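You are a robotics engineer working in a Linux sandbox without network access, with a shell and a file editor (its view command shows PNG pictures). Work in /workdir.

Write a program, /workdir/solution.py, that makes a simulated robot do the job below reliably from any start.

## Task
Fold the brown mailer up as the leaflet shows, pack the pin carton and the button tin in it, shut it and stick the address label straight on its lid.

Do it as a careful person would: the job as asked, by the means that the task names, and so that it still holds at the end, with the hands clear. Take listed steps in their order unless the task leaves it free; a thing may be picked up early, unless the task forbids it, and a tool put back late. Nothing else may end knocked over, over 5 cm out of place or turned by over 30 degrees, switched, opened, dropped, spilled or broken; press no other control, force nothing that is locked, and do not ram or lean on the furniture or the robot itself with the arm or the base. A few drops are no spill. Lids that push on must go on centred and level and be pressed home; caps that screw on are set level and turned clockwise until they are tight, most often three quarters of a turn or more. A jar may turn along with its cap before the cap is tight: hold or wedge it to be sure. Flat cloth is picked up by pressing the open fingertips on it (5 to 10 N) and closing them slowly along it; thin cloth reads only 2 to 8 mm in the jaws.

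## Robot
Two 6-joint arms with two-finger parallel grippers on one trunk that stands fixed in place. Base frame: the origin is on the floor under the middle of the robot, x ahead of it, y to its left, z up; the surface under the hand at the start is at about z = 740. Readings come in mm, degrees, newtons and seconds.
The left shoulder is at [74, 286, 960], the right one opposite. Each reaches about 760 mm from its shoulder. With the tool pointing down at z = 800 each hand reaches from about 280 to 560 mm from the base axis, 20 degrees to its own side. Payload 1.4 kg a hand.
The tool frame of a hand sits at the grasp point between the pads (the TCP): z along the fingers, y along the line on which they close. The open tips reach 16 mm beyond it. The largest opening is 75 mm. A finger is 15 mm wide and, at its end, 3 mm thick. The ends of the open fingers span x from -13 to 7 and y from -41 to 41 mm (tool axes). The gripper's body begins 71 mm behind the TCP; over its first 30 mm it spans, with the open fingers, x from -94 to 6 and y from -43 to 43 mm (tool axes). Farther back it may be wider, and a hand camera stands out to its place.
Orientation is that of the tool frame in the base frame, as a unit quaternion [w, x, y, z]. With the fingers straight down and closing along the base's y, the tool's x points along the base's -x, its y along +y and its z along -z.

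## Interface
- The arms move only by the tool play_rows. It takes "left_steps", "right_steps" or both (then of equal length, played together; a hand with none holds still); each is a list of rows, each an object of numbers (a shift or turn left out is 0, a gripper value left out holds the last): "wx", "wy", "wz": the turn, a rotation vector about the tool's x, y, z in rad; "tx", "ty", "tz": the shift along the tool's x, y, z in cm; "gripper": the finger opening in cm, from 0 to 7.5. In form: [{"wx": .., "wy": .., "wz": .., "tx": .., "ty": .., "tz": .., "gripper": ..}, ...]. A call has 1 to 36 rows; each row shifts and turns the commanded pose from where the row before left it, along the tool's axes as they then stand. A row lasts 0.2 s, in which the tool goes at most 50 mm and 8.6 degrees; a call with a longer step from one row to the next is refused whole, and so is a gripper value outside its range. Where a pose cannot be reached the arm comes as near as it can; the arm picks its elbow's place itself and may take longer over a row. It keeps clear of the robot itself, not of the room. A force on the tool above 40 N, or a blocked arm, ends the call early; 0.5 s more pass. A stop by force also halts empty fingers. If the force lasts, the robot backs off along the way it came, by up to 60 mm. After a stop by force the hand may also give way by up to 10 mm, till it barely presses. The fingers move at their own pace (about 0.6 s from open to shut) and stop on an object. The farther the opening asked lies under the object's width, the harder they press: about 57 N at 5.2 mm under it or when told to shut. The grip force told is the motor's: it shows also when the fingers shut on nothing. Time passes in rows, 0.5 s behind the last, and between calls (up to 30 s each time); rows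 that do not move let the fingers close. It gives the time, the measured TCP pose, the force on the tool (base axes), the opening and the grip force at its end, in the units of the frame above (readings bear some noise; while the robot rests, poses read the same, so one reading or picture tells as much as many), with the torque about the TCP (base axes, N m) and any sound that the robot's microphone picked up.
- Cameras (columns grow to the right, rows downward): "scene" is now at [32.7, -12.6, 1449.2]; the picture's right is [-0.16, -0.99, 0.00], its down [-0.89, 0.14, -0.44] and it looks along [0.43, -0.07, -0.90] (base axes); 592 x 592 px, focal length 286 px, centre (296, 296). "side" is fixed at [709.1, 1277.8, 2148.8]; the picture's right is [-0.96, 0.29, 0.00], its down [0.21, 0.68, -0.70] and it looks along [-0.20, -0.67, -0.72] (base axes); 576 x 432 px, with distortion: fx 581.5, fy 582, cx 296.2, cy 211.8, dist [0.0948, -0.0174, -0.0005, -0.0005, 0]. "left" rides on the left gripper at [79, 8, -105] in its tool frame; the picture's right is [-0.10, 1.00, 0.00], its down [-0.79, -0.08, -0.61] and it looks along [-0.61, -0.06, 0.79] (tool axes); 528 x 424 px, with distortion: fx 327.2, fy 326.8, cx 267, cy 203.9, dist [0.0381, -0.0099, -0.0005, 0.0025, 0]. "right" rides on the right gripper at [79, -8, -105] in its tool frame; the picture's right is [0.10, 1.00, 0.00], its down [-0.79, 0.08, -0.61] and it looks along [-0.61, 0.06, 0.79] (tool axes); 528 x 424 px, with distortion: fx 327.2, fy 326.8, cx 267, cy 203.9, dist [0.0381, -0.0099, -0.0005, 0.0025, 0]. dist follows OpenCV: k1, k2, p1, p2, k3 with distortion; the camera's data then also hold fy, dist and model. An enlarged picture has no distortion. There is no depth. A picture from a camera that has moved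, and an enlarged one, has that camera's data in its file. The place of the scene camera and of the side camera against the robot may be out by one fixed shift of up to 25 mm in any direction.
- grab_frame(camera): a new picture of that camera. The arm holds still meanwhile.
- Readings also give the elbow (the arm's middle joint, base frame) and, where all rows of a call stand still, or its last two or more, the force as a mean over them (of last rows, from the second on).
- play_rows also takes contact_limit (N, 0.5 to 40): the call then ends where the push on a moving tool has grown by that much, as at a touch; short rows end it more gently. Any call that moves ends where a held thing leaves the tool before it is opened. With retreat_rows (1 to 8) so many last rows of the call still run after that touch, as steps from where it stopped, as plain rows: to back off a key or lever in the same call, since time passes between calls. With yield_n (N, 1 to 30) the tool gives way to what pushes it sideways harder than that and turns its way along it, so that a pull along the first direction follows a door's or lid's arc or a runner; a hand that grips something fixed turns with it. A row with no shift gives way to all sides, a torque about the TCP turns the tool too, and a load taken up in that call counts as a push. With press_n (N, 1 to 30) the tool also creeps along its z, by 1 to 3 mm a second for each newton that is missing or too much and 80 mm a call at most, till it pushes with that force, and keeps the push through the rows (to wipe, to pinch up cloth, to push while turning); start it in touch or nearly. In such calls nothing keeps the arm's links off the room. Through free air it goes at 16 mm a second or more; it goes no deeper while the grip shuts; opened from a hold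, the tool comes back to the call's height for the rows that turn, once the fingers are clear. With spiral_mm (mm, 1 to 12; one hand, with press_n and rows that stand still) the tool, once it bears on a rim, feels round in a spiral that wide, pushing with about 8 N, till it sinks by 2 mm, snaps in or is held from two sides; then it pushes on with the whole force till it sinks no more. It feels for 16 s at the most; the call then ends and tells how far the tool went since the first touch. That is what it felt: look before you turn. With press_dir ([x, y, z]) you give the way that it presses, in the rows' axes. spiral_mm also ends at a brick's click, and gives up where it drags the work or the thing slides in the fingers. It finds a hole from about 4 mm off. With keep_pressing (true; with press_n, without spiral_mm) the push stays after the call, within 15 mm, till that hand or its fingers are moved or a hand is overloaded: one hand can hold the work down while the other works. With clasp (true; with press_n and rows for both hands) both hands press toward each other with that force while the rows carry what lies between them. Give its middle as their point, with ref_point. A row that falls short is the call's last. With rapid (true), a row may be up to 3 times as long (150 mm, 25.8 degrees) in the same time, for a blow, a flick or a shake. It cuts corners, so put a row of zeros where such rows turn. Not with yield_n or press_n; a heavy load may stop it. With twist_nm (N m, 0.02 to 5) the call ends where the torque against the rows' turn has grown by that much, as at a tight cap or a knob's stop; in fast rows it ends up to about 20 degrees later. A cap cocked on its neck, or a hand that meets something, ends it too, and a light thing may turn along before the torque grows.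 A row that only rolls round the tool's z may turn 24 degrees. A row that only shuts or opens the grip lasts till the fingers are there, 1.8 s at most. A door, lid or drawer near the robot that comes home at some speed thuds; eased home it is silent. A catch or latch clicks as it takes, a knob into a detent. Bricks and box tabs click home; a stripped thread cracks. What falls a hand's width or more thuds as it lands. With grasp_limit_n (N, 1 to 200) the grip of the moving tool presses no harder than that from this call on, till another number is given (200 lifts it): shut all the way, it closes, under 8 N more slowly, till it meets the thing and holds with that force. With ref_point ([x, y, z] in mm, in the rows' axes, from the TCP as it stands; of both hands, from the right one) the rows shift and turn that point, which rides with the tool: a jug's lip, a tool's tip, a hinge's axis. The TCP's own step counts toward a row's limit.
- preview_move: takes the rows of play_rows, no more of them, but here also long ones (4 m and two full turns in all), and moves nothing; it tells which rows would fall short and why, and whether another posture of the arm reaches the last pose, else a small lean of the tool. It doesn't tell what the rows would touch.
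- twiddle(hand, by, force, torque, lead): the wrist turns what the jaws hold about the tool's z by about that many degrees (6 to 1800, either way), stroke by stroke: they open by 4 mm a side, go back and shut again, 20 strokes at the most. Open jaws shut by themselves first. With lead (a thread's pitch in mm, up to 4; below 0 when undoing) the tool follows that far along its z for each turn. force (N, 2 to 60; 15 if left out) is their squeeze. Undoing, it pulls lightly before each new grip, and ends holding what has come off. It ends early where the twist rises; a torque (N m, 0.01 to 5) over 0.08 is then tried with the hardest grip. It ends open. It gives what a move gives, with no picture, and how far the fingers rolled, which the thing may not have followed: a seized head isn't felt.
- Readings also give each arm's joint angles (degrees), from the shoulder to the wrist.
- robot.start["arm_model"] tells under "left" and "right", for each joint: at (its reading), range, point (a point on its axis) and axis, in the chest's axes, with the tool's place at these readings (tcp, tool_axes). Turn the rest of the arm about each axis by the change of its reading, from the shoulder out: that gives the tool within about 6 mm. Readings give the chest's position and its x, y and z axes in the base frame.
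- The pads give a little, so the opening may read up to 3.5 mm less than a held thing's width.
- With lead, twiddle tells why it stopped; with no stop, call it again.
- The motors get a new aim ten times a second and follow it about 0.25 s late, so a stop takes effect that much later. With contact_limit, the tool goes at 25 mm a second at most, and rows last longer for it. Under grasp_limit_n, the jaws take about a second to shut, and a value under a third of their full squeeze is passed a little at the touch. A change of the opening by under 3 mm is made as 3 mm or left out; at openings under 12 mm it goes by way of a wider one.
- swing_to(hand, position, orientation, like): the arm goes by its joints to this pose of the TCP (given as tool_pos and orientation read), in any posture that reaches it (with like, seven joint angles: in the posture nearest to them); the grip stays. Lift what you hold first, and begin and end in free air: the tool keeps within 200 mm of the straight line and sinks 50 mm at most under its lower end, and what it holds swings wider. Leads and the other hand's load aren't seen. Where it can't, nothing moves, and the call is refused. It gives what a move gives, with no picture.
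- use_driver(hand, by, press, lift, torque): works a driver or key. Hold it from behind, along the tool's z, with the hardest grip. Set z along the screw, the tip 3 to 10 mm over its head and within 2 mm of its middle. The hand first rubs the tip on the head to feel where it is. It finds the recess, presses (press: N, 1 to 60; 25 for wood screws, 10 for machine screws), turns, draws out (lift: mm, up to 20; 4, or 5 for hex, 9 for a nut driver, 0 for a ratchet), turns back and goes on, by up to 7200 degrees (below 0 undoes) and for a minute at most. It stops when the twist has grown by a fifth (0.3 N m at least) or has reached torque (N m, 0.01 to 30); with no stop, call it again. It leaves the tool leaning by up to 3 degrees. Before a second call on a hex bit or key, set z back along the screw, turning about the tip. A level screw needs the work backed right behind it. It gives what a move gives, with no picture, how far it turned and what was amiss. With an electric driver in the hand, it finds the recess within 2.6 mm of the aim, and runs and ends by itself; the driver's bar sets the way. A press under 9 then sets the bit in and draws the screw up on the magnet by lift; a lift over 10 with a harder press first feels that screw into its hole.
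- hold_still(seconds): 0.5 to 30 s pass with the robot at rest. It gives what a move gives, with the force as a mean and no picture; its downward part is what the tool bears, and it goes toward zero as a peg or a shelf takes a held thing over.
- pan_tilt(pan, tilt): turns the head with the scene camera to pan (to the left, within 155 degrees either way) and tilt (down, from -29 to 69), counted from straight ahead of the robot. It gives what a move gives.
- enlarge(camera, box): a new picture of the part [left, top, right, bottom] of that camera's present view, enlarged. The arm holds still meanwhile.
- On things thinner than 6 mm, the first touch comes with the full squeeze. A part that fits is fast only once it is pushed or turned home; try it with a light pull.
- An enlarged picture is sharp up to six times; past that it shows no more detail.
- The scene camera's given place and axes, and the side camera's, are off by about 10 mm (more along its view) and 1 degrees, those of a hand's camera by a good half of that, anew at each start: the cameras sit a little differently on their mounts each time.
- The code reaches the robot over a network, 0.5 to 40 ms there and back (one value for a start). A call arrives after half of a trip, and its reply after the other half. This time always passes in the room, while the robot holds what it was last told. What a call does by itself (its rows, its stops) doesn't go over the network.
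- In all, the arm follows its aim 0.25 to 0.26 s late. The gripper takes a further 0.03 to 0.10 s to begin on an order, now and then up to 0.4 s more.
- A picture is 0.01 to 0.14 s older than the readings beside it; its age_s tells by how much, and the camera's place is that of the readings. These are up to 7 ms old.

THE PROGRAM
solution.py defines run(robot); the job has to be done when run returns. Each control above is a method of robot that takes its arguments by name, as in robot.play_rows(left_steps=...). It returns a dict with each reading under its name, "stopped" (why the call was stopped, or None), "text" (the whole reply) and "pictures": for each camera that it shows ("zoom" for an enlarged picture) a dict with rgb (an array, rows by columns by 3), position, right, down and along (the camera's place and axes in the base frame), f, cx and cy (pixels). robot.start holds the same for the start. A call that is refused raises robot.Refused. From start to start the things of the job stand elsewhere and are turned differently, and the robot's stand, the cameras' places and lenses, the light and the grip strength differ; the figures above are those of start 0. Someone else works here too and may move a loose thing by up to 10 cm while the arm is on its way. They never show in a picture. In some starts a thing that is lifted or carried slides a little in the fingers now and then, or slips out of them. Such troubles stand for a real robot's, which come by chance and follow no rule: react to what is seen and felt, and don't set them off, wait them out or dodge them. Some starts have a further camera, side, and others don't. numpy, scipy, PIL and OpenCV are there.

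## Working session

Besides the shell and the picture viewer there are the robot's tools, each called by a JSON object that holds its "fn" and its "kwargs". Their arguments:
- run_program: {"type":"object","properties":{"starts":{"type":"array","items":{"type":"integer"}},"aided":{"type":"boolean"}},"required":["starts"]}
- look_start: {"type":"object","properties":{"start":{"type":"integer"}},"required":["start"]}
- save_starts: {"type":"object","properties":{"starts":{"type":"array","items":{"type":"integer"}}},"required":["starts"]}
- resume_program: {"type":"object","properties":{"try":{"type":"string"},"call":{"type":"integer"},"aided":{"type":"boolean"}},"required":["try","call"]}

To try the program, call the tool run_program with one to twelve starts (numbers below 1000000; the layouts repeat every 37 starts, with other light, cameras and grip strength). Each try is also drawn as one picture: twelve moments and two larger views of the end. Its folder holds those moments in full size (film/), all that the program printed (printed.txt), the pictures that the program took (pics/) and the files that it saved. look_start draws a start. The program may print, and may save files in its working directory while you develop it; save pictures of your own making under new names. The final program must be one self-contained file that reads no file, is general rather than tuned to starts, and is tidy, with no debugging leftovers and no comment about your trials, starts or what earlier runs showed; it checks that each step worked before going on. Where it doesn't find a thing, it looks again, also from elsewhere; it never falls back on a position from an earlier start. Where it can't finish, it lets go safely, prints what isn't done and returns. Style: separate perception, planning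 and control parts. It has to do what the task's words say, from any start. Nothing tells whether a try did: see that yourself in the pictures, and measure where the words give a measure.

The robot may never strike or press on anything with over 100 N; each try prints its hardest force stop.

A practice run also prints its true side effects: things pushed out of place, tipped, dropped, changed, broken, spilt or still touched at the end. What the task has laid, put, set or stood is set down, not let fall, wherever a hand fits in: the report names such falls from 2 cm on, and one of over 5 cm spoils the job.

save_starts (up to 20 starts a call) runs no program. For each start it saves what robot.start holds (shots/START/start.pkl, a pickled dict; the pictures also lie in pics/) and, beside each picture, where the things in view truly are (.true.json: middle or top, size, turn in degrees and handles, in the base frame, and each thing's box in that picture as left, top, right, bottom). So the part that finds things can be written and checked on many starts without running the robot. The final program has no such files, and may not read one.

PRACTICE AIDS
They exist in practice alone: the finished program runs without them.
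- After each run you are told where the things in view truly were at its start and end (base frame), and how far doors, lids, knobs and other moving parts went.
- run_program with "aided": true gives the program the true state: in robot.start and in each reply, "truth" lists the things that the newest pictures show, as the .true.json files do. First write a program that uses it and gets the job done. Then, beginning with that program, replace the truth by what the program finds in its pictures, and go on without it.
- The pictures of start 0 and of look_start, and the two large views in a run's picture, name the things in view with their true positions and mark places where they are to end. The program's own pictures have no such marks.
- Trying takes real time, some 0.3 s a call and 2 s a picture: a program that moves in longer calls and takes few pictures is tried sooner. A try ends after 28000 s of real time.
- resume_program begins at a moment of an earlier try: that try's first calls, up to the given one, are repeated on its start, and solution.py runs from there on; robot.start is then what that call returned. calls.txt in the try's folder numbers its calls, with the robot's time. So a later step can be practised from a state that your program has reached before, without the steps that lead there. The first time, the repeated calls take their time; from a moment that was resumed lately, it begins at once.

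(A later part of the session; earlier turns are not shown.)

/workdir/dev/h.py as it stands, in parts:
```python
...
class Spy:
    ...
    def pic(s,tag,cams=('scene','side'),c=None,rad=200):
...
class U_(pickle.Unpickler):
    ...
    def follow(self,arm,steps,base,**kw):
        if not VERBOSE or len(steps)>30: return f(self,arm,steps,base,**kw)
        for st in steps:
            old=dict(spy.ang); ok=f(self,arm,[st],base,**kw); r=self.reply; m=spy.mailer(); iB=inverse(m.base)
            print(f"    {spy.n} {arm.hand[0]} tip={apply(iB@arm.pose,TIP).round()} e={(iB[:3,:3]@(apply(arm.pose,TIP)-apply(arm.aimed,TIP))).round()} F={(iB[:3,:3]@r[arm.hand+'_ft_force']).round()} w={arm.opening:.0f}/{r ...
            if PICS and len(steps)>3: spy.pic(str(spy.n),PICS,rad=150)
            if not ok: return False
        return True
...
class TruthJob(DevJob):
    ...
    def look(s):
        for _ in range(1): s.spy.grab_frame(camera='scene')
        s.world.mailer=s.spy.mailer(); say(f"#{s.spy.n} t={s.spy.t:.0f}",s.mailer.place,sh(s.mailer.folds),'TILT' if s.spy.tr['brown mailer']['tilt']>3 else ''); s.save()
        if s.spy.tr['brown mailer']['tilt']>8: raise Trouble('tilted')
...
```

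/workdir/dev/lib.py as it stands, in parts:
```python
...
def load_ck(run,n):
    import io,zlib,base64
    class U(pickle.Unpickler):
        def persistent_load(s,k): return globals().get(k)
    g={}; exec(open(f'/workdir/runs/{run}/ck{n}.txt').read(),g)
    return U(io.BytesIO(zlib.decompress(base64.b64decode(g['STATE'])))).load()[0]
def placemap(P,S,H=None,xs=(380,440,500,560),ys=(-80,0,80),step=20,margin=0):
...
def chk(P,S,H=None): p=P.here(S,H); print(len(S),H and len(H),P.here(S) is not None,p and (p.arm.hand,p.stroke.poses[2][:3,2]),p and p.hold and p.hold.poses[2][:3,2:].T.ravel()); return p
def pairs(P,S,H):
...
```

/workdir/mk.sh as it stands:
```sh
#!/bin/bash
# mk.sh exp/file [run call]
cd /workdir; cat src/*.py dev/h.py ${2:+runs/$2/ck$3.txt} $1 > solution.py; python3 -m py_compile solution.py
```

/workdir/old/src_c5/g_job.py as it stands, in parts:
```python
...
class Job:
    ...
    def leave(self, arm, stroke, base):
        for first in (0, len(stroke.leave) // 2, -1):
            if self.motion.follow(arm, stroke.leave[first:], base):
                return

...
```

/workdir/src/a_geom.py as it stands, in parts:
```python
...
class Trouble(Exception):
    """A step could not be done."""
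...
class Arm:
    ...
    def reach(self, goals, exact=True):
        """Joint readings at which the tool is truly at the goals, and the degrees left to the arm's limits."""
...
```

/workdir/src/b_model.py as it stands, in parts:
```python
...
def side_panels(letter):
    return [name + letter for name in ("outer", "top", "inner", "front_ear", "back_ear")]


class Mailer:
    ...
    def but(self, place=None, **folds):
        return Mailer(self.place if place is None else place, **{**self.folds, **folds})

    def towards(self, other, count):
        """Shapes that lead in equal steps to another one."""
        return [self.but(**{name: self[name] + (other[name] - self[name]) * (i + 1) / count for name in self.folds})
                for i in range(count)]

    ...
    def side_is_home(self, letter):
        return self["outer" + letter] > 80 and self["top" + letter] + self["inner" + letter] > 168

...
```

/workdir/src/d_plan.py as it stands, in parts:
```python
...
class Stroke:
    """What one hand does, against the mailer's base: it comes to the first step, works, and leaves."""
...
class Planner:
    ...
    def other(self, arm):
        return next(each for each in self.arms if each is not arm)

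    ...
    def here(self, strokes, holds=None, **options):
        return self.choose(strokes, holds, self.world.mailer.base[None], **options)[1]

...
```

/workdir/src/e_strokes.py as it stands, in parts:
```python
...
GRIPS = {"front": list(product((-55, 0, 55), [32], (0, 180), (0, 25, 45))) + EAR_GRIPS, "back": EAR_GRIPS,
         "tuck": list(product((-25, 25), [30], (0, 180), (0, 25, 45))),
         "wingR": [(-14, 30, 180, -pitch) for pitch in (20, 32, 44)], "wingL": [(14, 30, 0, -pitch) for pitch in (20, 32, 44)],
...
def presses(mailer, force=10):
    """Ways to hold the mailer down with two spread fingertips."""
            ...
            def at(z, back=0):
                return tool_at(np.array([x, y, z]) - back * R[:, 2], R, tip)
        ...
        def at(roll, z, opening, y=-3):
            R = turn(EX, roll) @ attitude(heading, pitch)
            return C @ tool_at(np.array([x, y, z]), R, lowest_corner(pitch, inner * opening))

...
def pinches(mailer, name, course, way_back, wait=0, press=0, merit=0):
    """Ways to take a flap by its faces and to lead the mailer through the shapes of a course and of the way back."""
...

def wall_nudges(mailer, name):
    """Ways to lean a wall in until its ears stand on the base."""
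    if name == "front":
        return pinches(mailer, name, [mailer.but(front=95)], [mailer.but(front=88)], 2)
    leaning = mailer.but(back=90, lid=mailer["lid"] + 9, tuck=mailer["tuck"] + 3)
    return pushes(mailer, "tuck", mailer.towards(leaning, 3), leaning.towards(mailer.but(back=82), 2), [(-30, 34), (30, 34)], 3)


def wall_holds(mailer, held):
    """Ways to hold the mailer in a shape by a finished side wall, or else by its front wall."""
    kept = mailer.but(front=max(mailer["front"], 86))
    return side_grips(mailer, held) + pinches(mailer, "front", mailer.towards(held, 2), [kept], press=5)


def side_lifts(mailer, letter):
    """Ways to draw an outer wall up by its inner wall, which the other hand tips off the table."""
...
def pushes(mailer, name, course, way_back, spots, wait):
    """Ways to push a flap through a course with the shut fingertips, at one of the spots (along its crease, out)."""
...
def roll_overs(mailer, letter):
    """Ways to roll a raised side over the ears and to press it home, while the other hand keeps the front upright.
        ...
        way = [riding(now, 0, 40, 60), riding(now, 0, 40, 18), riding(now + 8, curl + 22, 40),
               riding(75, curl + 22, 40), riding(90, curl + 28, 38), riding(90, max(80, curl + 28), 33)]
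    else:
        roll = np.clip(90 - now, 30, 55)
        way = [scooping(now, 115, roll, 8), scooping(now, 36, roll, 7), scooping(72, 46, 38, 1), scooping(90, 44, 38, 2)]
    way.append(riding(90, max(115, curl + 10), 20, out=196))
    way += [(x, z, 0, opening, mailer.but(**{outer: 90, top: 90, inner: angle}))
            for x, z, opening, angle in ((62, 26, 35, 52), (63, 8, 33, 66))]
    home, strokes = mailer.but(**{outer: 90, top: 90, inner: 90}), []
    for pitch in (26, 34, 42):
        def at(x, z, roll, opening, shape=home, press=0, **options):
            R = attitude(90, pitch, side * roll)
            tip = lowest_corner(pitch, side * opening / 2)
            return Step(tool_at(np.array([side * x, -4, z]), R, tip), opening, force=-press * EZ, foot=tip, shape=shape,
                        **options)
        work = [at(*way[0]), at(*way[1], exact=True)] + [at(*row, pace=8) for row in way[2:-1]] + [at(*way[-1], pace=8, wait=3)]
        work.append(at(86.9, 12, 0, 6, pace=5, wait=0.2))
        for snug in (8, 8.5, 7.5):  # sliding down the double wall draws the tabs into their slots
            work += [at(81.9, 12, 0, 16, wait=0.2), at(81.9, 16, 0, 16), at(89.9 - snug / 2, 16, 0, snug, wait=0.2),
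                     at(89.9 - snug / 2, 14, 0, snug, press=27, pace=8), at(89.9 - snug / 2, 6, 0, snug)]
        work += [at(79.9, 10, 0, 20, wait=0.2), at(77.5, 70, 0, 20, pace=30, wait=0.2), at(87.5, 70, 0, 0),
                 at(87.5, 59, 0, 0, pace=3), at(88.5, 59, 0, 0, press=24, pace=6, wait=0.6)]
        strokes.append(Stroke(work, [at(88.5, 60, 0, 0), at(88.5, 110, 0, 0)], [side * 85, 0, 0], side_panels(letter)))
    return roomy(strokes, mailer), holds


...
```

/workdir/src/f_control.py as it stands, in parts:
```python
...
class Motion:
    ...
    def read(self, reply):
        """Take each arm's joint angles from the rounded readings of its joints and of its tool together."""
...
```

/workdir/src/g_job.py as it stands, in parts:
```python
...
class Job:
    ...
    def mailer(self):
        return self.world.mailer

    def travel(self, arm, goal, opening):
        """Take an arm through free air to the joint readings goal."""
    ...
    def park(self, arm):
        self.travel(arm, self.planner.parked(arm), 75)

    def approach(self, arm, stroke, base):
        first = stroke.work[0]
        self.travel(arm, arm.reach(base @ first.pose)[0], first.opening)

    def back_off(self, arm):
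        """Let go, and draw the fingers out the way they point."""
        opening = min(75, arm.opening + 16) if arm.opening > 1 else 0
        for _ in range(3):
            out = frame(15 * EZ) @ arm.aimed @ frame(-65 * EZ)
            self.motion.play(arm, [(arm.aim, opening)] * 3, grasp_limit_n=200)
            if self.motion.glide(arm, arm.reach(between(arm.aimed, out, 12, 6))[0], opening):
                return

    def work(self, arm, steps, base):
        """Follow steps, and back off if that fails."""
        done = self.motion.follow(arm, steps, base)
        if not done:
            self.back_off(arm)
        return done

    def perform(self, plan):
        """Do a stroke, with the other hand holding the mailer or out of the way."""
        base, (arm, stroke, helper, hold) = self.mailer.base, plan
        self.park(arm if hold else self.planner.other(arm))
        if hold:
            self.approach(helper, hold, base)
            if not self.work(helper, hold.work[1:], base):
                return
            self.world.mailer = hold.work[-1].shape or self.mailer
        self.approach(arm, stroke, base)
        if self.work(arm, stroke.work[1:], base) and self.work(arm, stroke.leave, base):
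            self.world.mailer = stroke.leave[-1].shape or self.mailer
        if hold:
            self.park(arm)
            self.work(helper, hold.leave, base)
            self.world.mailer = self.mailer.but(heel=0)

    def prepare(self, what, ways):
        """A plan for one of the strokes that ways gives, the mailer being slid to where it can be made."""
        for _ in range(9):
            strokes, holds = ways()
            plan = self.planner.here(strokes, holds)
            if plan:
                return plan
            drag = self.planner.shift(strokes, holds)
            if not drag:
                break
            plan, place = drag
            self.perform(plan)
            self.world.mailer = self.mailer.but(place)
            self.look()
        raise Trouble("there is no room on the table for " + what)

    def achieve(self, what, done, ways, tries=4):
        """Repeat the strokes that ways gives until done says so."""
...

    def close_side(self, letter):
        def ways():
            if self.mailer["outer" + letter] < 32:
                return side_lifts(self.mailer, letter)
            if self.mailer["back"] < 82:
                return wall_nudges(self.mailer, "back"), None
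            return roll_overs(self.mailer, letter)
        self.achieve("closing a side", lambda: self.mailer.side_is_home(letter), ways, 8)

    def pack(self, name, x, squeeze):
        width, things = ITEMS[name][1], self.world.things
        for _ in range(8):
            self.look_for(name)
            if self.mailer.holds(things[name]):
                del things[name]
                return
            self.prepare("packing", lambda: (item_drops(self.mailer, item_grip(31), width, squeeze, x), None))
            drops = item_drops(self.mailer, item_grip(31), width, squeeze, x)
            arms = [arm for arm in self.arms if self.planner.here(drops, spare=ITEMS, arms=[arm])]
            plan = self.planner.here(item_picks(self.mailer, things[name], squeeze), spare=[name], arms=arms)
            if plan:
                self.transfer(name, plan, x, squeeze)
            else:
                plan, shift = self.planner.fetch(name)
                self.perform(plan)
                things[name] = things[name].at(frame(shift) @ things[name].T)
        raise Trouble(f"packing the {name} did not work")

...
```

```bash
cd /workdir && grep -E "^#|do " runs/074_start28/printed.txt | cut -c1-150 | sed -n 1,60p; cat > /tmp/a.py <<'E'
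exec(open('/workdir/dev/lib.py').read())
d=load_ck('074_start28',155); P=d['planner']; W=P.world; m=W.mailer
S=wall_nudges(m,'back'); H=wall_holds(m,m.but(front=91))
chk(P,S,H)
chk(P,S,presses(m))
E
python3 /tmp/a.py
```

```text
#1 t=0 [403.  -1. -98.]  
  do right z=[-0.3  0.  -0.9] at=[ 64. -83.  76.] n=12  cpu=1
#15 t=49 [403.  -1. -97.] front=18 
  do right z=[-0.3  0.  -0.9] at=[ 64. -82.  76.] n=12  cpu=2
#27 t=91 [406.  -1. -97.] front=30 
  do right z=[ 0. -0. -1.] at=[102.  82.  74.] n=12  cpu=3
#41 t=136 [ 407.    3. -101.] front=30 back=32 beR=-2 
  do left z=[ 0.2  0.3 -0.9] at=[ -8. -14.  89.] n=12  cpu=6
#46 t=158 [ 456.  -19. -100.] front=30 back=31 
  do right z=[ 0.   0.8 -0.5] at=[ -55. -151.   67.] n=24  cpu=8
#57 t=190 [485. -59. -59.] front=43 back=32 
  do left z=[ 0.8 -0.5 -0.4] at=[-190.  130.   54.] n=17  cpu=8
#69 t=229 [498. -57. -57.] front=43 back=79 
  do left z=[ 0.4  0.7 -0.6] at=[ -36. -132.   78.] n=22  cpu=10
#79 t=253 [527. -20. -70.] front=44 back=75 
  do left z=[ 0.8  0.4 -0.4] at=[-193. -116.   65.] n=17  cpu=10
#90 t=285 [519. -24. -68.] front=82 back=74 
  do left z=[ 0.4  0.1 -0.9] at=[-36. -68. 109.] n=23  cpu=15
#100 t=310 [427.  -2. -89.] front=82 back=73 
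  do right z=[-0.6  0.1 -0.8] at=[158.  80.  82.] n=13 hold [-125.    1.   18.] cpu=18
#109 t=347 [428.  -2. -89.] front=82 back=70 beR=86 
  do right z=[-0.6 -0.1 -0.8] at=[158. -75.  87.] n=13 hold [-125.    1.   18.] cpu=21
#118 t=384 [428.  -2. -89.] front=74 back=70 beR=86 feR=84 
  do left z=[ 0.6  0.  -0.8] at=[-160.   86.   81.] n=13 hold [172.  -0.  18.] cpu=24
#128 t=426 [428.  -2. -89.] front=74 back=68 beR=86 feR=84 beL=85 
  do left z=[ 0.4  0.  -0.9] at=[-149.  -82.   91.] n=13 hold [172.  -4.  18.] cpu=27
#137 t=463 [428.  -2. -89.] front=74 back=68 beR=86 feR=84 beL=85 feL=86 
  do right z=[-0.8  0.4 -0.5] at=[248. -36.  95.] n=16 hold [-66. -66.  42.] cpu=27
#155 t=512 [428.   2. -88.] front=82 back=68 oR=46 beR=86 feR=84 beL=85 feL=86 
  do left z=[ 0.8  0.  -0.6] at=[-72. 154. 236.] n=9  cpu=30
#159 t=529 [407.  -3. -85.] front=82 back=79 oR=46 beR=86 feR=84 beL=85 feL=86 
  do left z=[ 0.8  0.  -0.6] at=[-72. 112. 254.] n=9  cpu=33
#163 t=545 [387. -11. -79.] front=82 back=79 oR=46 beR=86 feR=84 beL=85 feL=86 
  do left z=[ 0.8  0.  -0.6] at=[-72. 112. 254.] n=9  cpu=36
#167 t=560 [367. -21. -74.] front=82 back=79 oR=46 beR=86 feR=84 beL=85 feL=86 
  do left z=[ 0.6  0.  -0.8] at=[-63. 115. 263.] n=9  cpu=39
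#171 t=576 [351. -24. -65.] front=82 back=79 oR=46 beR=86 feR=84 beL=85 feL=86 
  do left z=[ 0.6  0.  -0.8] at=[-63. 115. 263.] n=9  cpu=42
#175 t=591 [335. -32. -56.] front=82 back=79 oR=46 beR=86 feR=84 beL=85 feL=86 
  do left z=[ 0.4  0.  -0.9] at=[-52. 112. 271.] n=9  cpu=45
#179 t=607 [322. -46. -50.] front=81 back=79 oR=46 beR=86 feR=84 beL=85 feL=86 
  do left z=[ 0.4  0.  -0.9] at=[-52. 112. 271.] n=9  cpu=48
#183 t=622 [313. -61. -46.] front=81 back=79 oR=46 beR=86 feR=84 beL=85 feL=86 
653 13 True None None
653 76 True ('left', array([ 0.8,  0. , -0.6])) [-0.2  0.4 -0.9 45.9 -1.5 18.2]
```

```bash
cd /workdir && python3 - <<'E'
import re
s=open('src/e_strokes.py').read()
s=s.replace('''         "tuck": list(product''','''         "lid": [(x, 28, heading, pitch) for x, heading in ((-76, 0), (76, 180)) for pitch in (52, 58, 64)],
         "tuck": list(product''')
a=s.index('def wall_nudges'); b=s.index('def wall_holds')
s=s[:a]+'''def back_holds(mailer):
    """Ways to push the back wall upright by the foot of the lid."""
    return pinches(mailer, "lid", mailer.towards(mailer.but(back=97, lid=mailer["lid"] - 7), 2), [mailer.but(back=87)])


'''+s[b:]
s=s.replace('''        work.append(at(86.9, 12, 0, 6, pace=5, wait=0.2))
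''','''        work.append(at(86.9, 12, 0, 6, pace=5, wait=0.2))
        clamped = len(work) + 3
''').replace('''        strokes.append(Stroke(work, [at(88.5, 60, 0, 0), at(88.5, 110, 0, 0)], [side * 85, 0, 0], side_panels(letter)))''',
'''        work += [at(88.5, 60, 0, 0), at(88.5, 110, 0, 0)]
        strokes.append(Stroke(work[:clamped], work[clamped:], [side * 85, 0, 0], side_panels(letter)))''').replace("mailer.but(**{outer: 90, top: 90, inner: 90}), []","mailer.but(**{outer: 90, top: 90, inner: 90}), []")
open('src/e_strokes.py','w').write(s)
E
cat > /tmp/a.py <<'E'
exec(open('/workdir/dev/lib.py').read())
d=load_ck('074_start28',155); P=d['planner']; W=P.world; m=W.mailer
S,H=roll_overs(m,'R'); B=back_holds(m)
p=chk(P,S,H); chk(P,B); chk(P,S,B); pairs(P,S,B)
placemap(P,S,B,xs=(400,440,480),ys=(-40,0,40),step=10)
E
python3 /tmp/a.py | cut -c1-130
```

```text
2 13 True ('right', array([-0.6,  0.4, -0.7])) [  0.7   0.1  -0.7 -66.3 -60.1  42.9]
6 None False None None
2 6 True None None
     yaw  -180 -170 -160 -150 -140 -130 -120 -110 -100  -90  -80  -70  -60  -50  -40  -30  -20  -10    0   10   20   30   40   50 
 400  -40    .    .    .    .    .    .    .    .    .    r    r    r    r    r    .    .    .    .    .    .    .    .    .    . 
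 400    0    .    .    .    .    .    .    .    .    .    r    r    r    r    r    .    .    .    .    .    .    .    .    .    . 
 400   40    .    .    .    .    .    .    .    .    .    .    r    r    r    r    .    .    .    .    .    .    .    .    .    . 
 440  -40    .    .    .    .    .    .    .    .    .    .    r    r    r    .    .    .    .    .    .    .    .    .    .    . 
 440    0    .    .    .    .    .    .    .    .    .    .    r    r    r    .    .    .    .    .    .    .    .    .    .    . 
 440   40    .    .    .    .    .    .    .    .    .    .    r    r    r    r    .    .    .    .    .    .    .    .    .    . 
 480  -40    .    .    .    .    .    .    .    .    .    .    r    r    r    .    .    .    .    .    .    .    .    .    .    . 
 480    0    .    .    .    .    .    .    .    .    .    .    r    r    r    .    .    .    .    .    .    .    .    .    .    . 
 480   40    .    .    .    .    .    .    .    .    .    .    .    r    r    .    .    .    .    .    .    .    .    .    .    . 
```

```bash
cd /workdir && cat > /tmp/a.py <<'E'
exec(open('/workdir/dev/lib.py').read())
d=load_ck('074_start28',155); P=d['planner']; W=P.world; m=W.mailer
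S,H=roll_overs(m,'R')
up=m.but(back=92)
B=pinches(m,'tuck',m.towards(up,3),[m.but(back=87)])
chk(P,B); chk(P,S,B); pairs(P,S,B)
placemap(P,S,B,xs=(400,440,480),ys=(-40,0,40),step=10)
B=pushes(m,'tuck',m.towards(up.but(tuck=2),3),[m.but(back=87)],[(-50,10),(-30,34)],1)
chk(P,B); chk(P,S,B); pairs(P,S,B)
placemap(P,S,B,xs=(400,440,480),ys=(0,),step=10)
B=pushes(m,'wingL',m.towards(up.but(wingL=2),3),[m.but(back=87)],[(20,20),(-20,20)],1)
chk(P,B); chk(P,S,B); pairs(P,S,B)
E
python3 /tmp/a.py | cut -c1-130
```

```text
12 None False None None
2 12 True None None
     yaw  -180 -170 -160 -150 -140 -130 -120 -110 -100  -90  -80  -70  -60  -50  -40  -30  -20  -10    0   10   20   30   40   50 
 400  -40    .    .    .    .    .    .    .    .    .    .    .    r    r    r    .    .    .    .    .    .    .    .    .    . 
 400    0    .    .    .    .    .    .    .    .    .    .    .    r    r    r    .    .    .    .    .    .    .    .    .    . 
 400   40    .    .    .    .    .    .    .    .    .    .    .    .    r    r    .    .    .    .    .    .    .    .    .    . 
 440  -40    .    .    .    .    .    .    .    .    .    .    .    .    r    .    .    .    .    .    .    .    .    .    .    . 
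 440    0    .    .    .    .    .    .    .    .    .    .    .    .    r    .    .    .    .    .    .    .    .    .    .    . 
 440   40    .    .    .    .    .    .    .    .    .    .    .    .    r    r    .    .    .    .    .    .    .    .    .    . 
 480  -40    .    .    .    .    .    .    .    .    .    .    .    .    .    .    .    .    .    .    .    .    .    .    .    . 
 480    0    .    .    .    .    .    .    .    .    .    .    .    .    .    .    .    .    .    .    .    .    .    .    .    . 
 480   40    .    .    .    .    .    .    .    .    .    .    .    .    .    .    .    .    .    .    .    .    .    .    .    . 
546 None True ('left', array([ 0.8,  0. , -0.6])) None
2 546 True ('right', array([-0.6,  0.4, -0.7])) [  0.8   0.   -0.6 -63.1 126.2 166.2]
(75.0, (8, 51, 16), 'right', array([-0.5,  0.6, -0.6]), array([  0.8,   0. ,  -0.6, -63.1, 126.2, 166.2]))
(64.0, (8, 51, 10), 'right', array([-0.6,  0.4, -0.7]), array([  0.8,   0. ,  -0.6, -63.1, 126.2, 166.2]))
(56.0, (8, 51, 11), 'right', array([-0.5,  0.6, -0.6]), array([  0.8,   0. ,  -0.6, -43.1, 135.1, 188.5]))
(42.0, (8, 51, 4), 'right', array([-0.6,  0.4, -0.7]), array([  0.8,   0. ,  -0.6, -43.1, 135.1, 188.5]))
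     yaw  -180 -170 -160 -150 -140 -130 -120 -110 -100  -90  -80  -70  -60  -50  -40  -30  -20  -10    0   10   20   30   40   50 
 400    0    .    .    .    .    .    .    .    .    .    r    r    r    r    r    .    .    .    .    .    .    .    .    .    . 
 440    0    .    .    .    .    .    .    .    .    .    r    r    r    r    .    .    .    .    .    .    .    .    .    .    . 
 480    0    .    .    .    .    .    .    .    .    .    .    r    r    r    .    .    .    .    .    .    .    .    .    .    . 
317 None True ('left', array([ 0.8,  0. , -0.6])) None
2 317 True ('right', array([-0.6,  0.4, -0.7])) [   0.8    0.    -0.6 -115.5  108.2  127.5]
(143.0, (8, 28, 3), 'right', array([-0.5,  0.6, -0.6]), array([   0.8,    0. ,   -0.6, -115.5,   95.4,   89.6]))
(142.0, (8, 28, 3), 'right', array([-0.5,  0.6, -0.6]), array([   0.8,    0. ,   -0.6, -115.5,   95.2,   89.6]))
(142.0, (8, 28, 1), 'right', array([-0.5,  0.6, -0.6]), array([   0.8,    0. ,   -0.6, -115.5,   93.6,   90.3]))
(141.0, (8, 28, 2), 'right', array([-0.5,  0.6, -0.6]), array([   0.8,    0. ,   -0.6, -115.5,   94.7,   89.8]))
```

```bash
cd /workdir && python3 - <<'E'
import re
s=open('src/e_strokes.py').read()
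s=s.replace('''         "lid": [(x, 28, heading, pitch) for x, heading in ((-76, 0), (76, 180)) for pitch in (52, 58, 64)],
''','')
a=s.index('def back_holds'); b=s.index('def wall_holds')
s=s[:a]+'''def back_holds(mailer, wing):
    """Ways to push the back wall upright by a wing of the lid."""
    upright = mailer.but(back=93, **{wing: mailer[wing] + 2})
    return pushes(mailer, wing, mailer.towards(upright, 3), [mailer.but(back=85)], [(0, 22)], 1)


'''+s[b:]
open('src/e_strokes.py','w').write(s)
s=open('src/g_job.py').read()
a=s.index('    def perform'); b=s.index('    def prepare')
s=s[:a]+'''    def begin(self, arm, stroke, base):
        first = stroke.work[0]
        self.travel(arm, arm.reach(base @ first.pose)[0], first.opening)
        return self.work(arm, stroke.work[1:], base)

    def perform(self, plan, second_hold=None):
        """Do a stroke, with the other hand out of the way or holding the mailer; it may change its hold halfway."""
        base, (arm, stroke, helper, hold) = self.mailer.base, plan
        self.park(arm if hold else self.planner.other(arm))
        if hold and not self.begin(helper, hold, base):
            return
        if self.begin(arm, stroke, base):
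            if second_hold:
                self.work(helper, hold.leave, base)
                hold = second_hold if self.begin(helper, second_hold, base) else None
            self.work(arm, stroke.leave, base)
        if hold:
            self.park(arm)
            self.work(helper, hold.leave, base)

'''+s[b:]
a=s.index('    def approach'); b=s.index('    def back_off')
s=s[:a]+s[b:]
a=s.index('    def work'); b=s.index('    def begin')
s=s[:a]+'''    def work(self, arm, steps, base):
        """Follow steps and note what they are meant to do to the mailer; back off if that fails."""
        if not self.motion.follow(arm, steps, base):
            self.back_off(arm)
            return False
        for shape in [step.shape for step in steps if step.shape][-1:]:
            self.world.expect(shape)
        return True

'''+s[b:]
a=s.index('    def close_side'); b=s.index('    def pack')
s=s[:a]+'''    def close_side(self, letter):
        far = "LR".replace(letter, "")
        for _ in range(4):
            if self.mailer.side_is_home(letter):
                return
            self.achieve("raising a side", lambda: self.mailer["outer" + letter] > 32, lambda: side_lifts(self.mailer, letter))
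            plan = self.prepare("rolling a side over", lambda: roll_overs(self.mailer, letter))
            second = None
            if not self.mailer.side_is_home(far):
                second = self.planner.here([plan.stroke], back_holds(self.mailer, "wing" + far), arms=self.arms)
            self.perform(plan, second and second.hold)
            self.look()
        raise Trouble("a side does not stay shut")

'''+s[b:]
open('src/g_job.py','w').write(s)
E
grep -n "heel" src/*.py | cut -c1-140
```

```text
src/b_model.py:67:    Beside the creases, heel is how far the base is tipped to its right, and rear how far to its back.
src/b_model.py:72:        self.folds = {**dict.fromkeys([*PANELS, "heel", "rear"], 0.0), **folds}
src/b_model.py:74:        self.known = {"base": about(93.3 * np.sign(self["heel"]) * EX, EY, self["heel"]) @ about(54 * EY, -EX, self["rear"
src/e_strokes.py:56:            foot = apply(inverse(tipped), [93.3 * np.sign(held["heel"]), 0, 0])
src/e_strokes.py:134:    under = 57 * sind(first[name] - mailer[name]) + np.interp(first.slope(name), [33, 70], [7, 12]) + 2 * abs(mailer["h
src/e_strokes.py:149:        if course[-1]["heel"]:
src/e_strokes.py:150:            work[-1] = work[-1]._replace(foot=apply(inverse(work[-1].pose), [93.3 * np.sign(course[-1]["heel"]), -54, 0
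src/e_strokes.py:181:    held = mailer.but(front=91, heel=8 if letter == "L" else -8, **{far: max(mailer[far], 8)})
```

```bash
cd /workdir && python3 - <<'E'
s=open('src/g_job.py').read()
a=s.index('    def work'); b=s.index('    def prepare')
s=s[:a]+'''    def work(self, arm, steps, base):
        """Follow steps, and back off if that fails."""
        done = self.motion.follow(arm, steps, base)
        if not done:
            self.back_off(arm)
        return done

    def begin(self, arm, stroke, base):
        first = stroke.work[0]
        self.travel(arm, arm.reach(base @ first.pose)[0], first.opening)
        return self.work(arm, stroke.work[1:], base)

    def perform(self, plan, second_hold=None):
        """Do a stroke, with the other hand out of the way or holding the mailer; it may change its hold halfway."""
        base, (arm, stroke, helper, hold) = self.mailer.base, plan
        self.park(arm if hold else self.planner.other(arm))
        if hold:
            if not self.begin(helper, hold, base):
                return
            self.world.mailer = hold.work[-1].shape or self.mailer
        if self.begin(arm, stroke, base):
            self.world.mailer = stroke.leave[-1].shape or self.mailer
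            if second_hold:
                self.work(helper, hold.leave, base)
                hold = second_hold if self.begin(helper, second_hold, base) else None
            self.work(arm, stroke.leave, base)
        if hold:
            self.park(arm)
            self.work(helper, hold.leave, base)
        self.world.mailer = self.mailer.but(heel=0)

'''+s[b:]
s=s.replace(", arms=self.arms)",")")
open('src/g_job.py','w').write(s)
E
cat > exp/t9.py <<'E'
JOB=TruthJob
def main(j,spy):
    global VERBOSE
    VERBOSE=True
    plan=j.prepare("r",lambda: roll_overs(j.mailer,'R'))
    second=j.planner.here([plan.stroke], back_holds(j.mailer,"wingL"))
    j.perform(plan,second.hold); j.look(); spy.pic('r')
E
./mk.sh exp/t9.py 074_start28 155
```

```text
(no output)
```

{"fn": "resume_program", "kwargs": {"try": "074_start28", "call": 155, "aided": true}}

```text
start 28: the program ran to its end; ended at 633 s after 56 calls; force stops 0; side effects: pc box on the floor; picture: runs/076_start28/film.png
truly, at the start (base frame, mm): brown mailer middle [403.0, -1.0, 741.0], turned -98.0 degrees; pin carton middle [676.0, 223.0, 748.0], turned -140.0 degrees; brown mailer inside top [406.0, -2.0, 743.0], turned -98.0 degrees; button tin middle [388.0, 336.0, 748.0], turned 18.0 degrees; address label middle [608.0, -337.0, 815.0], turned -78.0 degrees; brown mailer right front ear middle [307.0, -103.0, 741.0], turned to -0.0 degrees (shut 90.0, open 0.0); brown mailer left front ear middle [337.0, 122.0, 741.0], turned to -0.0 degrees (shut 90.0, open 0.0); brown mailer right outer wall middle [386.0, -123.0, 741.0], turned to -0.0 degrees (shut 90.0, open 0.0); brown mailer left wall top middle [423.0, 152.0, 741.0], turned to 0.0 degrees (shut 90.0, open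 0.0); brown mailer left inner wall middle [427.0, 184.0, 741.0], turned to 0.0 degrees (shut 90.0, open 0.0); brown mailer left outer wall middle [419.0, 120.0, 741.0], turned to -0.0 degrees (shut 90.0, open 0.0); brown mailer right wall top middle [382.0, -155.0, 741.0], turned to 0.0 degrees (shut 90.0, open 0.0); brown mailer front wall middle [321.0, 10.0, 741.0], turned to -0.0 degrees (shut 90.0, open 0.0); brown mailer right inner wall middle [378.0, -186.0, 741.0], turned to 0.0 degrees (shut 90.0, open 0.0); brown mailer right back ear middle [468.0, -125.0, 741.0], turned to 0.0 degrees (shut 90.0, open 0.0); brown mailer left back ear middle [498.0, 101.0, 741.0], turned to 0.0 degrees (shut 90.0, open 0.0)
truly, at the end (base frame, mm): brown mailer middle [306.0, -564.0, 6.0], turned -180.0 degrees; pin carton middle [676.0, 223.0, 748.0], turned -140.0 degrees; brown mailer inside top [306.0, -568.0, 8.0], turned -180.0 degrees; button tin middle [388.0, 336.0, 748.0], turned 18.0 degrees; address label middle [608.0, -337.0, 815.0], turned -78.0 degrees; leaflet middle [914.0, 27.0, 873.0], turned -99.0 degrees
truly, parts that move: brown mailer right front ear turns from 90 (shut) to 0 (open) degrees: -0 at the start, -4.5 to 143.6 on the way, 89.9 at the end; brown mailer left front ear turns from 90 (shut) to 0 (open) degrees: -0 at the start, -4.1 to 146.9 on the way, 82.8 at the end; brown mailer right outer wall turns from 90 (shut) to 0 (open) degrees: -0 at the start, -0.4 to 90.5 on the way, 90.4 at the end; brown mailer left wall top turns from 90 (shut) to 0 (open) degrees: 0 at the start, -0.8 to 2.3 on the way, -0.8 at the end; brown mailer left inner wall turns from 90 (shut) to 0 (open) degrees: 0 at the start, -0.6 to 0.5 on the way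, -0.6 at the end; brown mailer left outer wall turns from 90 (shut) to 0 (open) degrees: -0 at the start, -2.7 to 7.6 on the way, -2.7 at the end; brown mailer right wall top turns from 90 (shut) to 0 (open) degrees: 0 at the start, -0.3 to 61.5 on the way, 59 at the end; brown mailer front wall turns from 90 (shut) to 0 (open) degrees: -0 at the start, -0 to 138 on the way, 82.4 at the end
 -5.],5,0 iR=123 wL=17 tR=52 back=76 lid=12
    188 r tip=[92.  8. 24.] e=[-2.  9. 15.] F=[  4. -10.  28.] w=10/23 B=[-3. -5.],5,0 wL=15 back=77
    189 r tip=[89.  8. 23.] e=[-2. 11.  8.] F=[-1.  1. 11.] w=17/7 B=[-0. -7.],7,0 iR=121 wL=12 tR=46 back=78 lid=6
    190 r tip=[88.  9. 24.] e=[-2. 10.  5.] F=[ 0. -1.  2.] w=16/4 B=[-0. -8.],7,0 tR=47
    191 r tip=[90.  9. 23.] e=[-1.  5.  4.] F=[ 2. -2.  4.] w=10/19 B=[ -0. -10.],5,0 iR=122 tR=55
    192 r tip=[93. -0.  3.] e=[-16.  32.  11.] F=[-1.  3. 12.] w=9/9 B=[  7. -21.],2,0 iR=120 wL=7 tR=59
    193 r tip=[90.  2.  8.] e=[ 2. -4. -0.] F=[ 2. -2. -1.] w=9/8 B=[ 3. -9.],3,3 wL=12
    194 r tip=[87.  1. 15.] e=[ 1. -0.  0.] F=[ 1. -1. -0.] w=17/2 B=[ 4. -7.],5,4 iR=118 wL=8 tR=53
    195 r tip=[89.  1. 17.] e=[ 1. -0. -2.] F=[-1.  0. -3.] w=14/2 B=[ 3. -7.],5,5 iR=120
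    196 r tip=[91.  2. 17.] e=[ 2. -3. -2.] F=[-1.  0.  0.] w=9/23 B=[ 2. -6.],2,5 wL=12 tR=58
    197 r tip=[92. -3.  4.] e=[-16.  26.  11.] F=[ 0. -1. 23.] w=9/23 B=[  8. -22.],1,0 iR=119 wL=7 tR=60
    198 r tip=[90.  2. 10.] e=[ 2. -5.  1.] F=[ 1. -0.  1.] w=9/22 B=[ 3. -8.],2,3 wL=13 lid=3
    199 r tip=[87.  2. 12.] e=[ 1. -0. -0.] F=[-2.  4. -4.] w=20/2 B=[ 5. -8.],5,3 iR=115 wL=8 tR=53 lid=2
    200 r tip=[82.  3. 72.] e=[ 2. -1. -1.] F=[-0.  1. -4.] w=20/1 B=[ 8. -9.],5,12 iR=116
    201 r tip=[91.  4. 73.] e=[ 3. -2. -0.] F=[-3.  5. -2.] w=8/35 B=[-0. -4.],0,3 iR=121 tR=59
    202 r tip=[90.  4. 62.] e=[ 3. -1.  0.] F=[ 2. -2.  2.] w=8/36 B=[-0. -3.],0,3 
    203 r tip=[89.  5. 39.] e=[1. 0. 0.] F=[ 1. -3.  0.] w=8/36 B=[ 23. -50.],2,8 
    204 r tip=[89.  3. 63.] e=[ 2. -1. -0.] F=[ 1. -1. -3.] w=8/36 B=[ 1. -4.],1,3 
    205 r tip=[ 89.   2. 111.] e=[ 2. -0. -2.] F=[ 1.  0. -4.] w=8/35 B=[ 2. -2.],1,4 oL=-3
   ! 206 ['heard: thud']
    207 l tip=[-193. -673.  109.] e=[2. 0. 1.] F=[6. 2. 2.] w=0/38 B=[ 561. -142.],-92,0 
    208 l tip=[-193. -702.  161.] e=[ 3.  0. -3.] F=[-2. -0. -2.] w=0/38 B=[ 561. -142.],-92,0 
#209 t=633 [ 306. -564. -180.] front=82 back=81 oR=90 tR=59 iR=120 beR=90 feR=90 oL=-3 beL=85 feL=83 wL=7 
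^^^^^^^^^^^^^^^^^^^^^^^^^^^^^^^^^^^^^^^^^^^^
  File "solution.py", line 1429, in f
    s.n+=1; r=getattr(s.r,k)(**kw); s.note(r)
              ~~~~~~~~~~~~~~^^^^^^
           ~~~~~~~~~~~~^^
Refused: 618 is not a number from 0 to 592

real 164 cpu 3
```

```bash
cd /workdir && sed -n 1,34p runs/076_start28/printed.txt | cut -c1-150; echo; grep -E "^ +2[0-9][0-9] r" runs/070_start28/printed.txt | cut -c1-150 | head -16
```

```text
  do right z=[-0.6  0.4 -0.7] at=[232.  -5.  29.] n=32 hold [-66. -60.  43.] cpu=2
    160 l tip=[-55. -57.  32.] e=[-0. -0.  0.] F=[-1. -3.  1.] w=27/0 B=[0. 0.],0,0 
    161 l tip=[-55. -58.  32.] e=[0. 0. 0.] F=[1. 3. 1.] w=2/55 B=[0. 0.],0,0 
    162 l tip=[-57. -56.  31.] e=[9. 6. 7.] F=[-1. -2.  9.] w=2/55 B=[ 1. -0.],0,0 front=85
    163 l tip=[-56. -53.  31.] e=[9. 5. 7.] F=[-0. -2.  7.] w=2/55 B=[ 1. -0.],0,0 front=90 feR=86
    166 r tip=[191.   2.  46.] e=[-0.  1. -0.] F=[ 1.  4. -3.] w=45/0 B=[ 1. -0.],0,0 
    167 r tip=[157.   3.  71.] e=[ 2.  1. -1.] F=[ 1.  3. -3.] w=45/0 B=[ 1. -0.],0,0 oR=64 feR=88
    168 r tip=[125.   3.  81.] e=[ 2.  1. -1.] F=[ 1.  0. -4.] w=45/0 B=[ 1. -0.],0,0 tR=2 oR=83 feR=89
    169 r tip=[100.   1.  79.] e=[ 4.  2. -2.] F=[ 4. -5.  2.] w=45/0 B=[0. 1.],1,0 iR=12 tR=14 oR=90 feR=90 beR=91
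    170 r tip=[80.  2. 60.] e=[1. 3. 2.] F=[ 4. -4.  3.] w=48/0 B=[-1.  1.],1,0 tR=62 beR=100
    171 r tip=[73.  6. 44.] e=[-3.  6.  6.] F=[ 3. -4.  4.] w=49/0 B=[-1.  1.],1,0 tR=56 iR=52 beR=99
    172 r tip=[78.  7. 35.] e=[-2.  7.  6.] F=[ 3. -5. 10.] w=34/4 B=[-1.  1.],1,0 iR=100 tR=39 beR=92
    173 r tip=[79.  7. 24.] e=[-1.  8. 13.] F=[  5. -10.  29.] w=35/14 B=[-1.  1.],1,0 iR=108 tR=34 beR=91
    174 r tip=[83.  9. 27.] e=[-8. 10. 12.] F=[ 0. -6. 24.] w=27/47 B=[-1.  1.],1,0 iR=114 beR=89
    175 r tip=[83.  9. 27.] e=[-8. 10. 12.] F=[-1. -6. 24.] w=27/46 B=[-1.  1.],1,0 
    176 r tip=[83.  9. 28.] e=[-8. 10.  9.] F=[ 0. -6. 11.] w=27/46 B=[-1.  1.],1,0 
    177 r tip=[83.  9. 28.] e=[-8. 10.  9.] F=[ 2. -4. 11.] w=25/51 B=[-1.  1.],1,0 
    178 l tip=[-55. -56.  31.] e=[ 0.  0. -0.] F=[ 0.  4. -1.] w=2/55 B=[-1.  1.],1,0 front=85
    179 l tip=[-55. -56.  31.] e=[-0.  0. -1.] F=[-1. -3.  1.] w=26/0 B=[-1.  1.],1,0 feL=83 front=84
    180 l tip=[-105.  -63.   79.] e=[-0. -4. -2.] F=[ 2.  1. -4.] w=30/0 B=[-1.  1.],1,0 iR=116
    182 l tip=[-103.  120.   91.] e=[-2. -2. -0.] F=[-1.  1.  1.] w=0/37 B=[-1.  1.],1,0 
    183 l tip=[-103.  102.   95.] e=[-1. -1. -4.] F=[-3.  8. -3.] w=0/38 B=[-1.  1.],1,0 wL=4
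    184 l tip=[-103.   88.  102.] e=[-1.  0. -3.] F=[-1.  7. -3.] w=0/38 B=[-1.  1.],1,0 wL=13 lid=6
    185 l tip=[-101.   79.  105.] e=[-2.  3. -4.] F=[-2.  9. -4.] w=0/38 B=[-2. -1.],3,0 wL=16 tR=46 lid=10
    186 l tip=[-100.   71.  106.] e=[-2.  7. -4.] F=[-4.  8. -2.] w=0/38 B=[-3. -4.],4,1 wL=19 tR=48 back=74 lid=14
    187 r tip=[94. -1. 16.] e=[-22.  54.  24.] F=[ 2. -0. 35.] w=11/24 B=[-3. -5.],5,0 iR=123 wL=17 tR=52 back=76 lid=12
    188 r tip=[92.  8. 24.] e=[-2.  9. 15.] F=[  4. -10.  28.] w=10/23 B=[-3. -5.],5,0 wL=15 back=77
    189 r tip=[89.  8. 23.] e=[-2. 11.  8.] F=[-1.  1. 11.] w=17/7 B=[-0. -7.],7,0 iR=121 wL=12 tR=46 back=78 lid=6
    190 r tip=[88.  9. 24.] e=[-2. 10.  5.] F=[ 0. -1.  2.] w=16/4 B=[-0. -8.],7,0 tR=47
    191 r tip=[90.  9. 23.] e=[-1.  5.  4.] F=[ 2. -2.  4.] w=10/19 B=[ -0. -10.],5,0 iR=122 tR=55
    192 r tip=[93. -0.  3.] e=[-16.  32.  11.] F=[-1.  3. 12.] w=9/9 B=[  7. -21.],2,0 iR=120 wL=7 tR=59
    193 r tip=[90.  2.  8.] e=[ 2. -4. -0.] F=[ 2. -2. -1.] w=9/8 B=[ 3. -9.],3,3 wL=12
    194 r tip=[87.  1. 15.] e=[ 1. -0.  0.] F=[ 1. -1. -0.] w=17/2 B=[ 4. -7.],5,4 iR=118 wL=8 tR=53
    195 r tip=[89.  1. 17.] e=[ 1. -0. -2.] F=[-1.  0. -3.] w=14/2 B=[ 3. -7.],5,5 iR=120

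    234 r 17 tip [228.  -4.  21.] F [ 0. -0.  3.] w=45.2/0 [44.1, 1.1, 1.2]
    235 r 7 tip [194.  -7.  46.] F [ 0.  2. -3.] w=45.2/0 [44.1, 1.1, 1.2]
    236 r 2 tip [196.  -4.  49.] F [-1. -0. -4.] w=45.2/0 [44.1, 1.1, 1.2]
    238 r 49 tip [80.  3. 15.] F [ 0. -0.  4.] w=31.4/1 [89.9, 89.0, 66.0]
    239 r 8 tip [90.  1. 15.] F [-2.  4. -0.] w=9.2/7 [90.0, 69.0, 111.0]
    240 r 13 tip [93. -7.  5.] F [-2.  4. 13.] w=9.2/9 [89.7, 81.0, 99.4]
    241 r 10 tip [89.  3. 15.] F [-2.  4. -2.] w=20.1/0 [89.6, 80.6, 98.6]
    242 r 8 tip [89.  2. 74.] F [ 1.  1. -3.] w=20.1/0 [89.6, 80.6, 98.6]
    243 r 21 tip [93. -7. 56.] F [ 0. -1. 23.] w=0.0/37 [89.6, 89.4, 91.1]
    244 r 12 tip [ 89.   2. 113.] F [ 1. -0. -4.] w=0.0/38 [89.5, 88.2, 91.1]
    245 r 18 tip [ 428. -184.  252.] F [-1. -2. -2.] w=74.9/0 [89.5, 88.2, 91.1]
```

```bash
cd /workdir && ls runs | tr '\n' ' ' | sed 's/_start/:/g'; echo; for f in runs/*/printed.txt; do m=$(grep -oE "front(=| wall'?: ?)1[3-7][0-9]" $f | grep -oE "[0-9]+$" | sort -n | tail -1); b=$(grep -oE "back(=| wall'?: ?)1[3-7][0-9]" $f | grep -oE "[0-9]+$" | sort -n | tail -1); [ -n "$m$b" ] && echo -n "$(dirname $f | cut -c6-) f$m b$b; "; done; echo; grep -hE "^#" runs/06[01]_start28/printed.txt | cut -c1-120 | tail -12
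```

```text
003:1 004:1 005:1 005:28 005:9 006:28 007:28 008:28 009:28 010:28 011:28 012:28 013:28 014:28 015:28 016:28 017:28 018:28 019:28 020:28 021:28 022:28 023:28 024:28 025:28 026:28 027:28 028:28 029:28 030:28 031:1 031:28 031:9 032:28 033:1 033:28 034:28 035:28 036:28 037:28 038:1 038:28 039:28 040:28 041:28 042:28 043:28 044:28 045:28 046:28 047:28 048:28 049:28 050:28 051:28 052:28 053:28 054:28 055:28 056:28 057:28 058:28 059:28 060:28 061:28 062:28 063:28 064:28 065:28 066:28 067:28 068:28 069:28 070:28 071:28 072:28 073:28 074:1 074:28 074:9 075:9 076:28 
054_start28 f b144; 
#200 t=0 [430.  -3. -90.] front=78 back=72 beR=83 feR=84 iL=43 beL=83 feL=88 
#200 t=0 [430.  -3. -90.] front=78 back=72 beR=83 feR=84 iL=43 beL=83 feL=88 
#221 t=696 [425.   4. -89.] front=84 back=72 oR=44 beR=83 feR=84 iL=43 beL=83 feL=88 
#225 t=713 [403.  -1. -86.] front=84 back=85 oR=44 beR=83 feR=84 iL=43 beL=82 feL=88 
#248 t=764 [402.   1. -85.] front=84 back=84 oR=51 tR=53 iR=40 beR=83 feR=84 iL=43 beL=82 feL=88 
```

```bash
cd /workdir && grep -hE "back=1[34]" runs/054_start28/printed.txt | cut -c1-150|head -4; grep -hE "^#" runs/054_start28/printed.txt | cut -c1-100 | head -12; for r in 031_start1 031_start9 033_start1 038_start1; do echo == $r; tail -5 runs/$r/printed.txt | cut -c1-170; done; grep -lE "\b1(4[5-9]|[5-7][0-9])\.[0-9]" runs/0[0-4]*/printed.txt | head -30 | tr '\n' ' '
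```

```text
    111 r tip=[110. -36.  76.] e=[-4.  7. 15.] F=[ 3. -0.  7.] w=2/55 B=[ 2. -3.],0,0 beR=-3 lid=2 back=138
    113 r tip=[110. -47.  61.] e=[-4.  9. 24.] F=[2. 1. 8.] w=2/55 B=[ 1. -2.],0,0 wR=4 beR=-16 lid=6 back=144
    114 r tip=[110. -40.  75.] e=[-2.  4. 11.] F=[-4. -2.  0.] w=2/56 B=[ 2. -3.],1,0 beR=-11 back=140
#100 t=0 [ 514.   -5. -142.] front=41 back=80 iL=43 
#120 t=345 [ 510.   -1. -142.] front=41 back=85 beR=-4 iL=43 
#126 t=360 [ 510.   -1. -142.] front=41 back=85 beR=-4 iL=43 
#128 t=376 [ 510.   -1. -142.] front=41 back=85 beR=-4 iL=43 
#137 t=416 [ 524.  -20. -148.] front=84 back=83 beR=-4 iL=43 beL=-4 
== 031_start1
====================

real 56 cpu 1
== 031_start9
====================

real 57 cpu 1
== 033_start1
r p20 r-3.6 F12 s9 a0=5: [-4.2 3.6][62.2 -0.5] F10 [5.9 0.7][55.4 -1.3] F16 w50/4 <4> w50/4 <12> w50/3 <23>
r p20 r-3.6 F8 s9 a0=5: [-4.8 3.8][62.1 -0.1] F8 [6.9 1.2][56.1 -1.1] F11 w49/2 <5> w50/2 <12> w49/0 <2>
====================

real 170 cpu 1
== 038_start1
the {arm.hand} arm cannot reach")
<run_path>.Trouble: the left arm cannot reach

real 4 cpu 0
runs/003_start1/printed.txt runs/004_start1/printed.txt runs/008_start28/printed.txt runs/009_start28/printed.txt runs/018_start28/printed.txt runs/021_start28/printed.txt runs/022_start28/printed.txt runs/024_start28/printed.txt runs/025_start28/printed.txt runs/028_start28/printed.txt 
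```

```bash
cd /workdir && for r in 018 021 022 024 025 028; do echo == $r; grep -E "\b1(4[2-9]|[5-7][0-9])\.[0-9]" runs/${r}_start28/printed.txt | cut -c1-170 | head -5; done
```

```text
== 018
  rel 142.3 18.9 e [-1.5 -0.3 -0.1] [2.4, 3.4, -1.4] [-0.06, 0.06, 0.07] [404.0, -7.0, 741.0] 0
to150 146.4 18.9 e [-2.  -2.7  1.5] [-3.8, -1.9, 2.6] [-0.05, 0.04, -0.1] [404.0, -7.0, 741.0] 0
  rel 149.8 18.9 e [-1.5 -0.8 -0.6] [3.5, 1.7, -0.9] [-0.02, 0.07, 0.06] [404.0, -7.0, 741.0] 0
to170 153.9 18.9 e [-1.2 -2.9  1.8] [-3.0, -1.5, 2.3] [-0.05, 0.01, -0.08] [404.0, -7.0, 741.0] 0
  rel 157.2 18.9 e [-1.9 -1.2  0.2] [3.9, 2.7, -1.6] [0.09, -0.03, 0.1] [404.0, -7.0, 741.0] 0
== 021
to135 150.4 {'back_earR': 134.2} w 2.3 27.9 [-4.5, -4.9, 2.1] 0.08 [369.0, -57.0, 742.0] -101.0  
   -15 152.2 {'back_earR': 121.2} w 2.3 27.1 [4.5, 3.9, -0.7] -0.07 [365.0, -62.0, 742.0] -100.0  
   -30 153.6 {'back_earR': 107.1} w 2.3 26.8 [2.9, 2.8, 1.3] -0.1 [362.0, -64.0, 742.0] -100.0  
   rel 154.9 {'back_earR': 83.3} w 40.6 0.2 [3.8, 3.2, -1.1] -0.02 [363.0, -62.0, 742.0] -100.0  
== 022
z16 0 177.6 {'back_earR': 152.3} tip [  6.2 -32.6  19.6] [-4.6, -3.2, 1.7] [366.0, -61.0, 741.0] -100.0  
z10 0 185.4 {'back_earR': 160.4} tip [  6.1 -31.7  13.3] [-2.7, -2.2, 2.2] [366.0, -61.0, 741.0] -100.0  
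z3 0 193.6 {'back_earR': 171.3} tip [  6.  -33.7   7. ] [-5.6, -3.3, 2.0] [366.0, -61.0, 741.0] -100.0  
z3 40 210.4 {'back_earR': 172.0} tip [  5.5 -34.8   6.7] [-5.4, -4.5, 3.3] [366.0, -61.0, 741.0] -100.0  
z-3 0 219.0 {'back_earR': 172.0} tip [  6.5 -35.    5.2] [-5.0, -3.6, 13.2] [366.0, -61.0, 741.0] -100.0  
== 024
   rel 142.3 {'back_earR': 11.4}  
to100 20 154.9 {'back_earR': 16.6}  
   rel 158.6 {'back_earR': 2.5}  
== 025
to100 20 149.6 {'back_earR': 98.3}  
   rel 153.3 {'back_earR': 56.4}  
to100 50 169.4 {'back_earR': 98.1, 'back': 1.3}  
   rel 173.1 {'back_earR': 56.5}  
== 028
{'stopped': None, 'text': 'every row is in reach', 'every row is in reach': '', 'truth': [{'name': 'brown mailer', 'centre': [403.0, -1.0, 741.0], 'size': [186.0, 108.0, 
{'stopped': None, 'text': 'every row is in reach', 'every row is in reach': '', 'truth': [{'name': 'brown mailer', 'centre': [403.0, -1.0, 741.0], 'size': [186.0, 108.0, 
{'stopped': None, 'text': 'every row is in reach', 'every row is in reach': '', 'truth': [{'name': 'brown mailer', 'centre': [407.0, 22.0, 742.0], 'size': [186.0, 108.0, 
{'stopped': None, 'text': 'every row is in reach', 'every row is in reach': '', 'truth': [{'name': 'brown mailer', 'centre': [407.0, 22.0, 741.0], 'size': [186.0, 108.0, 
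```

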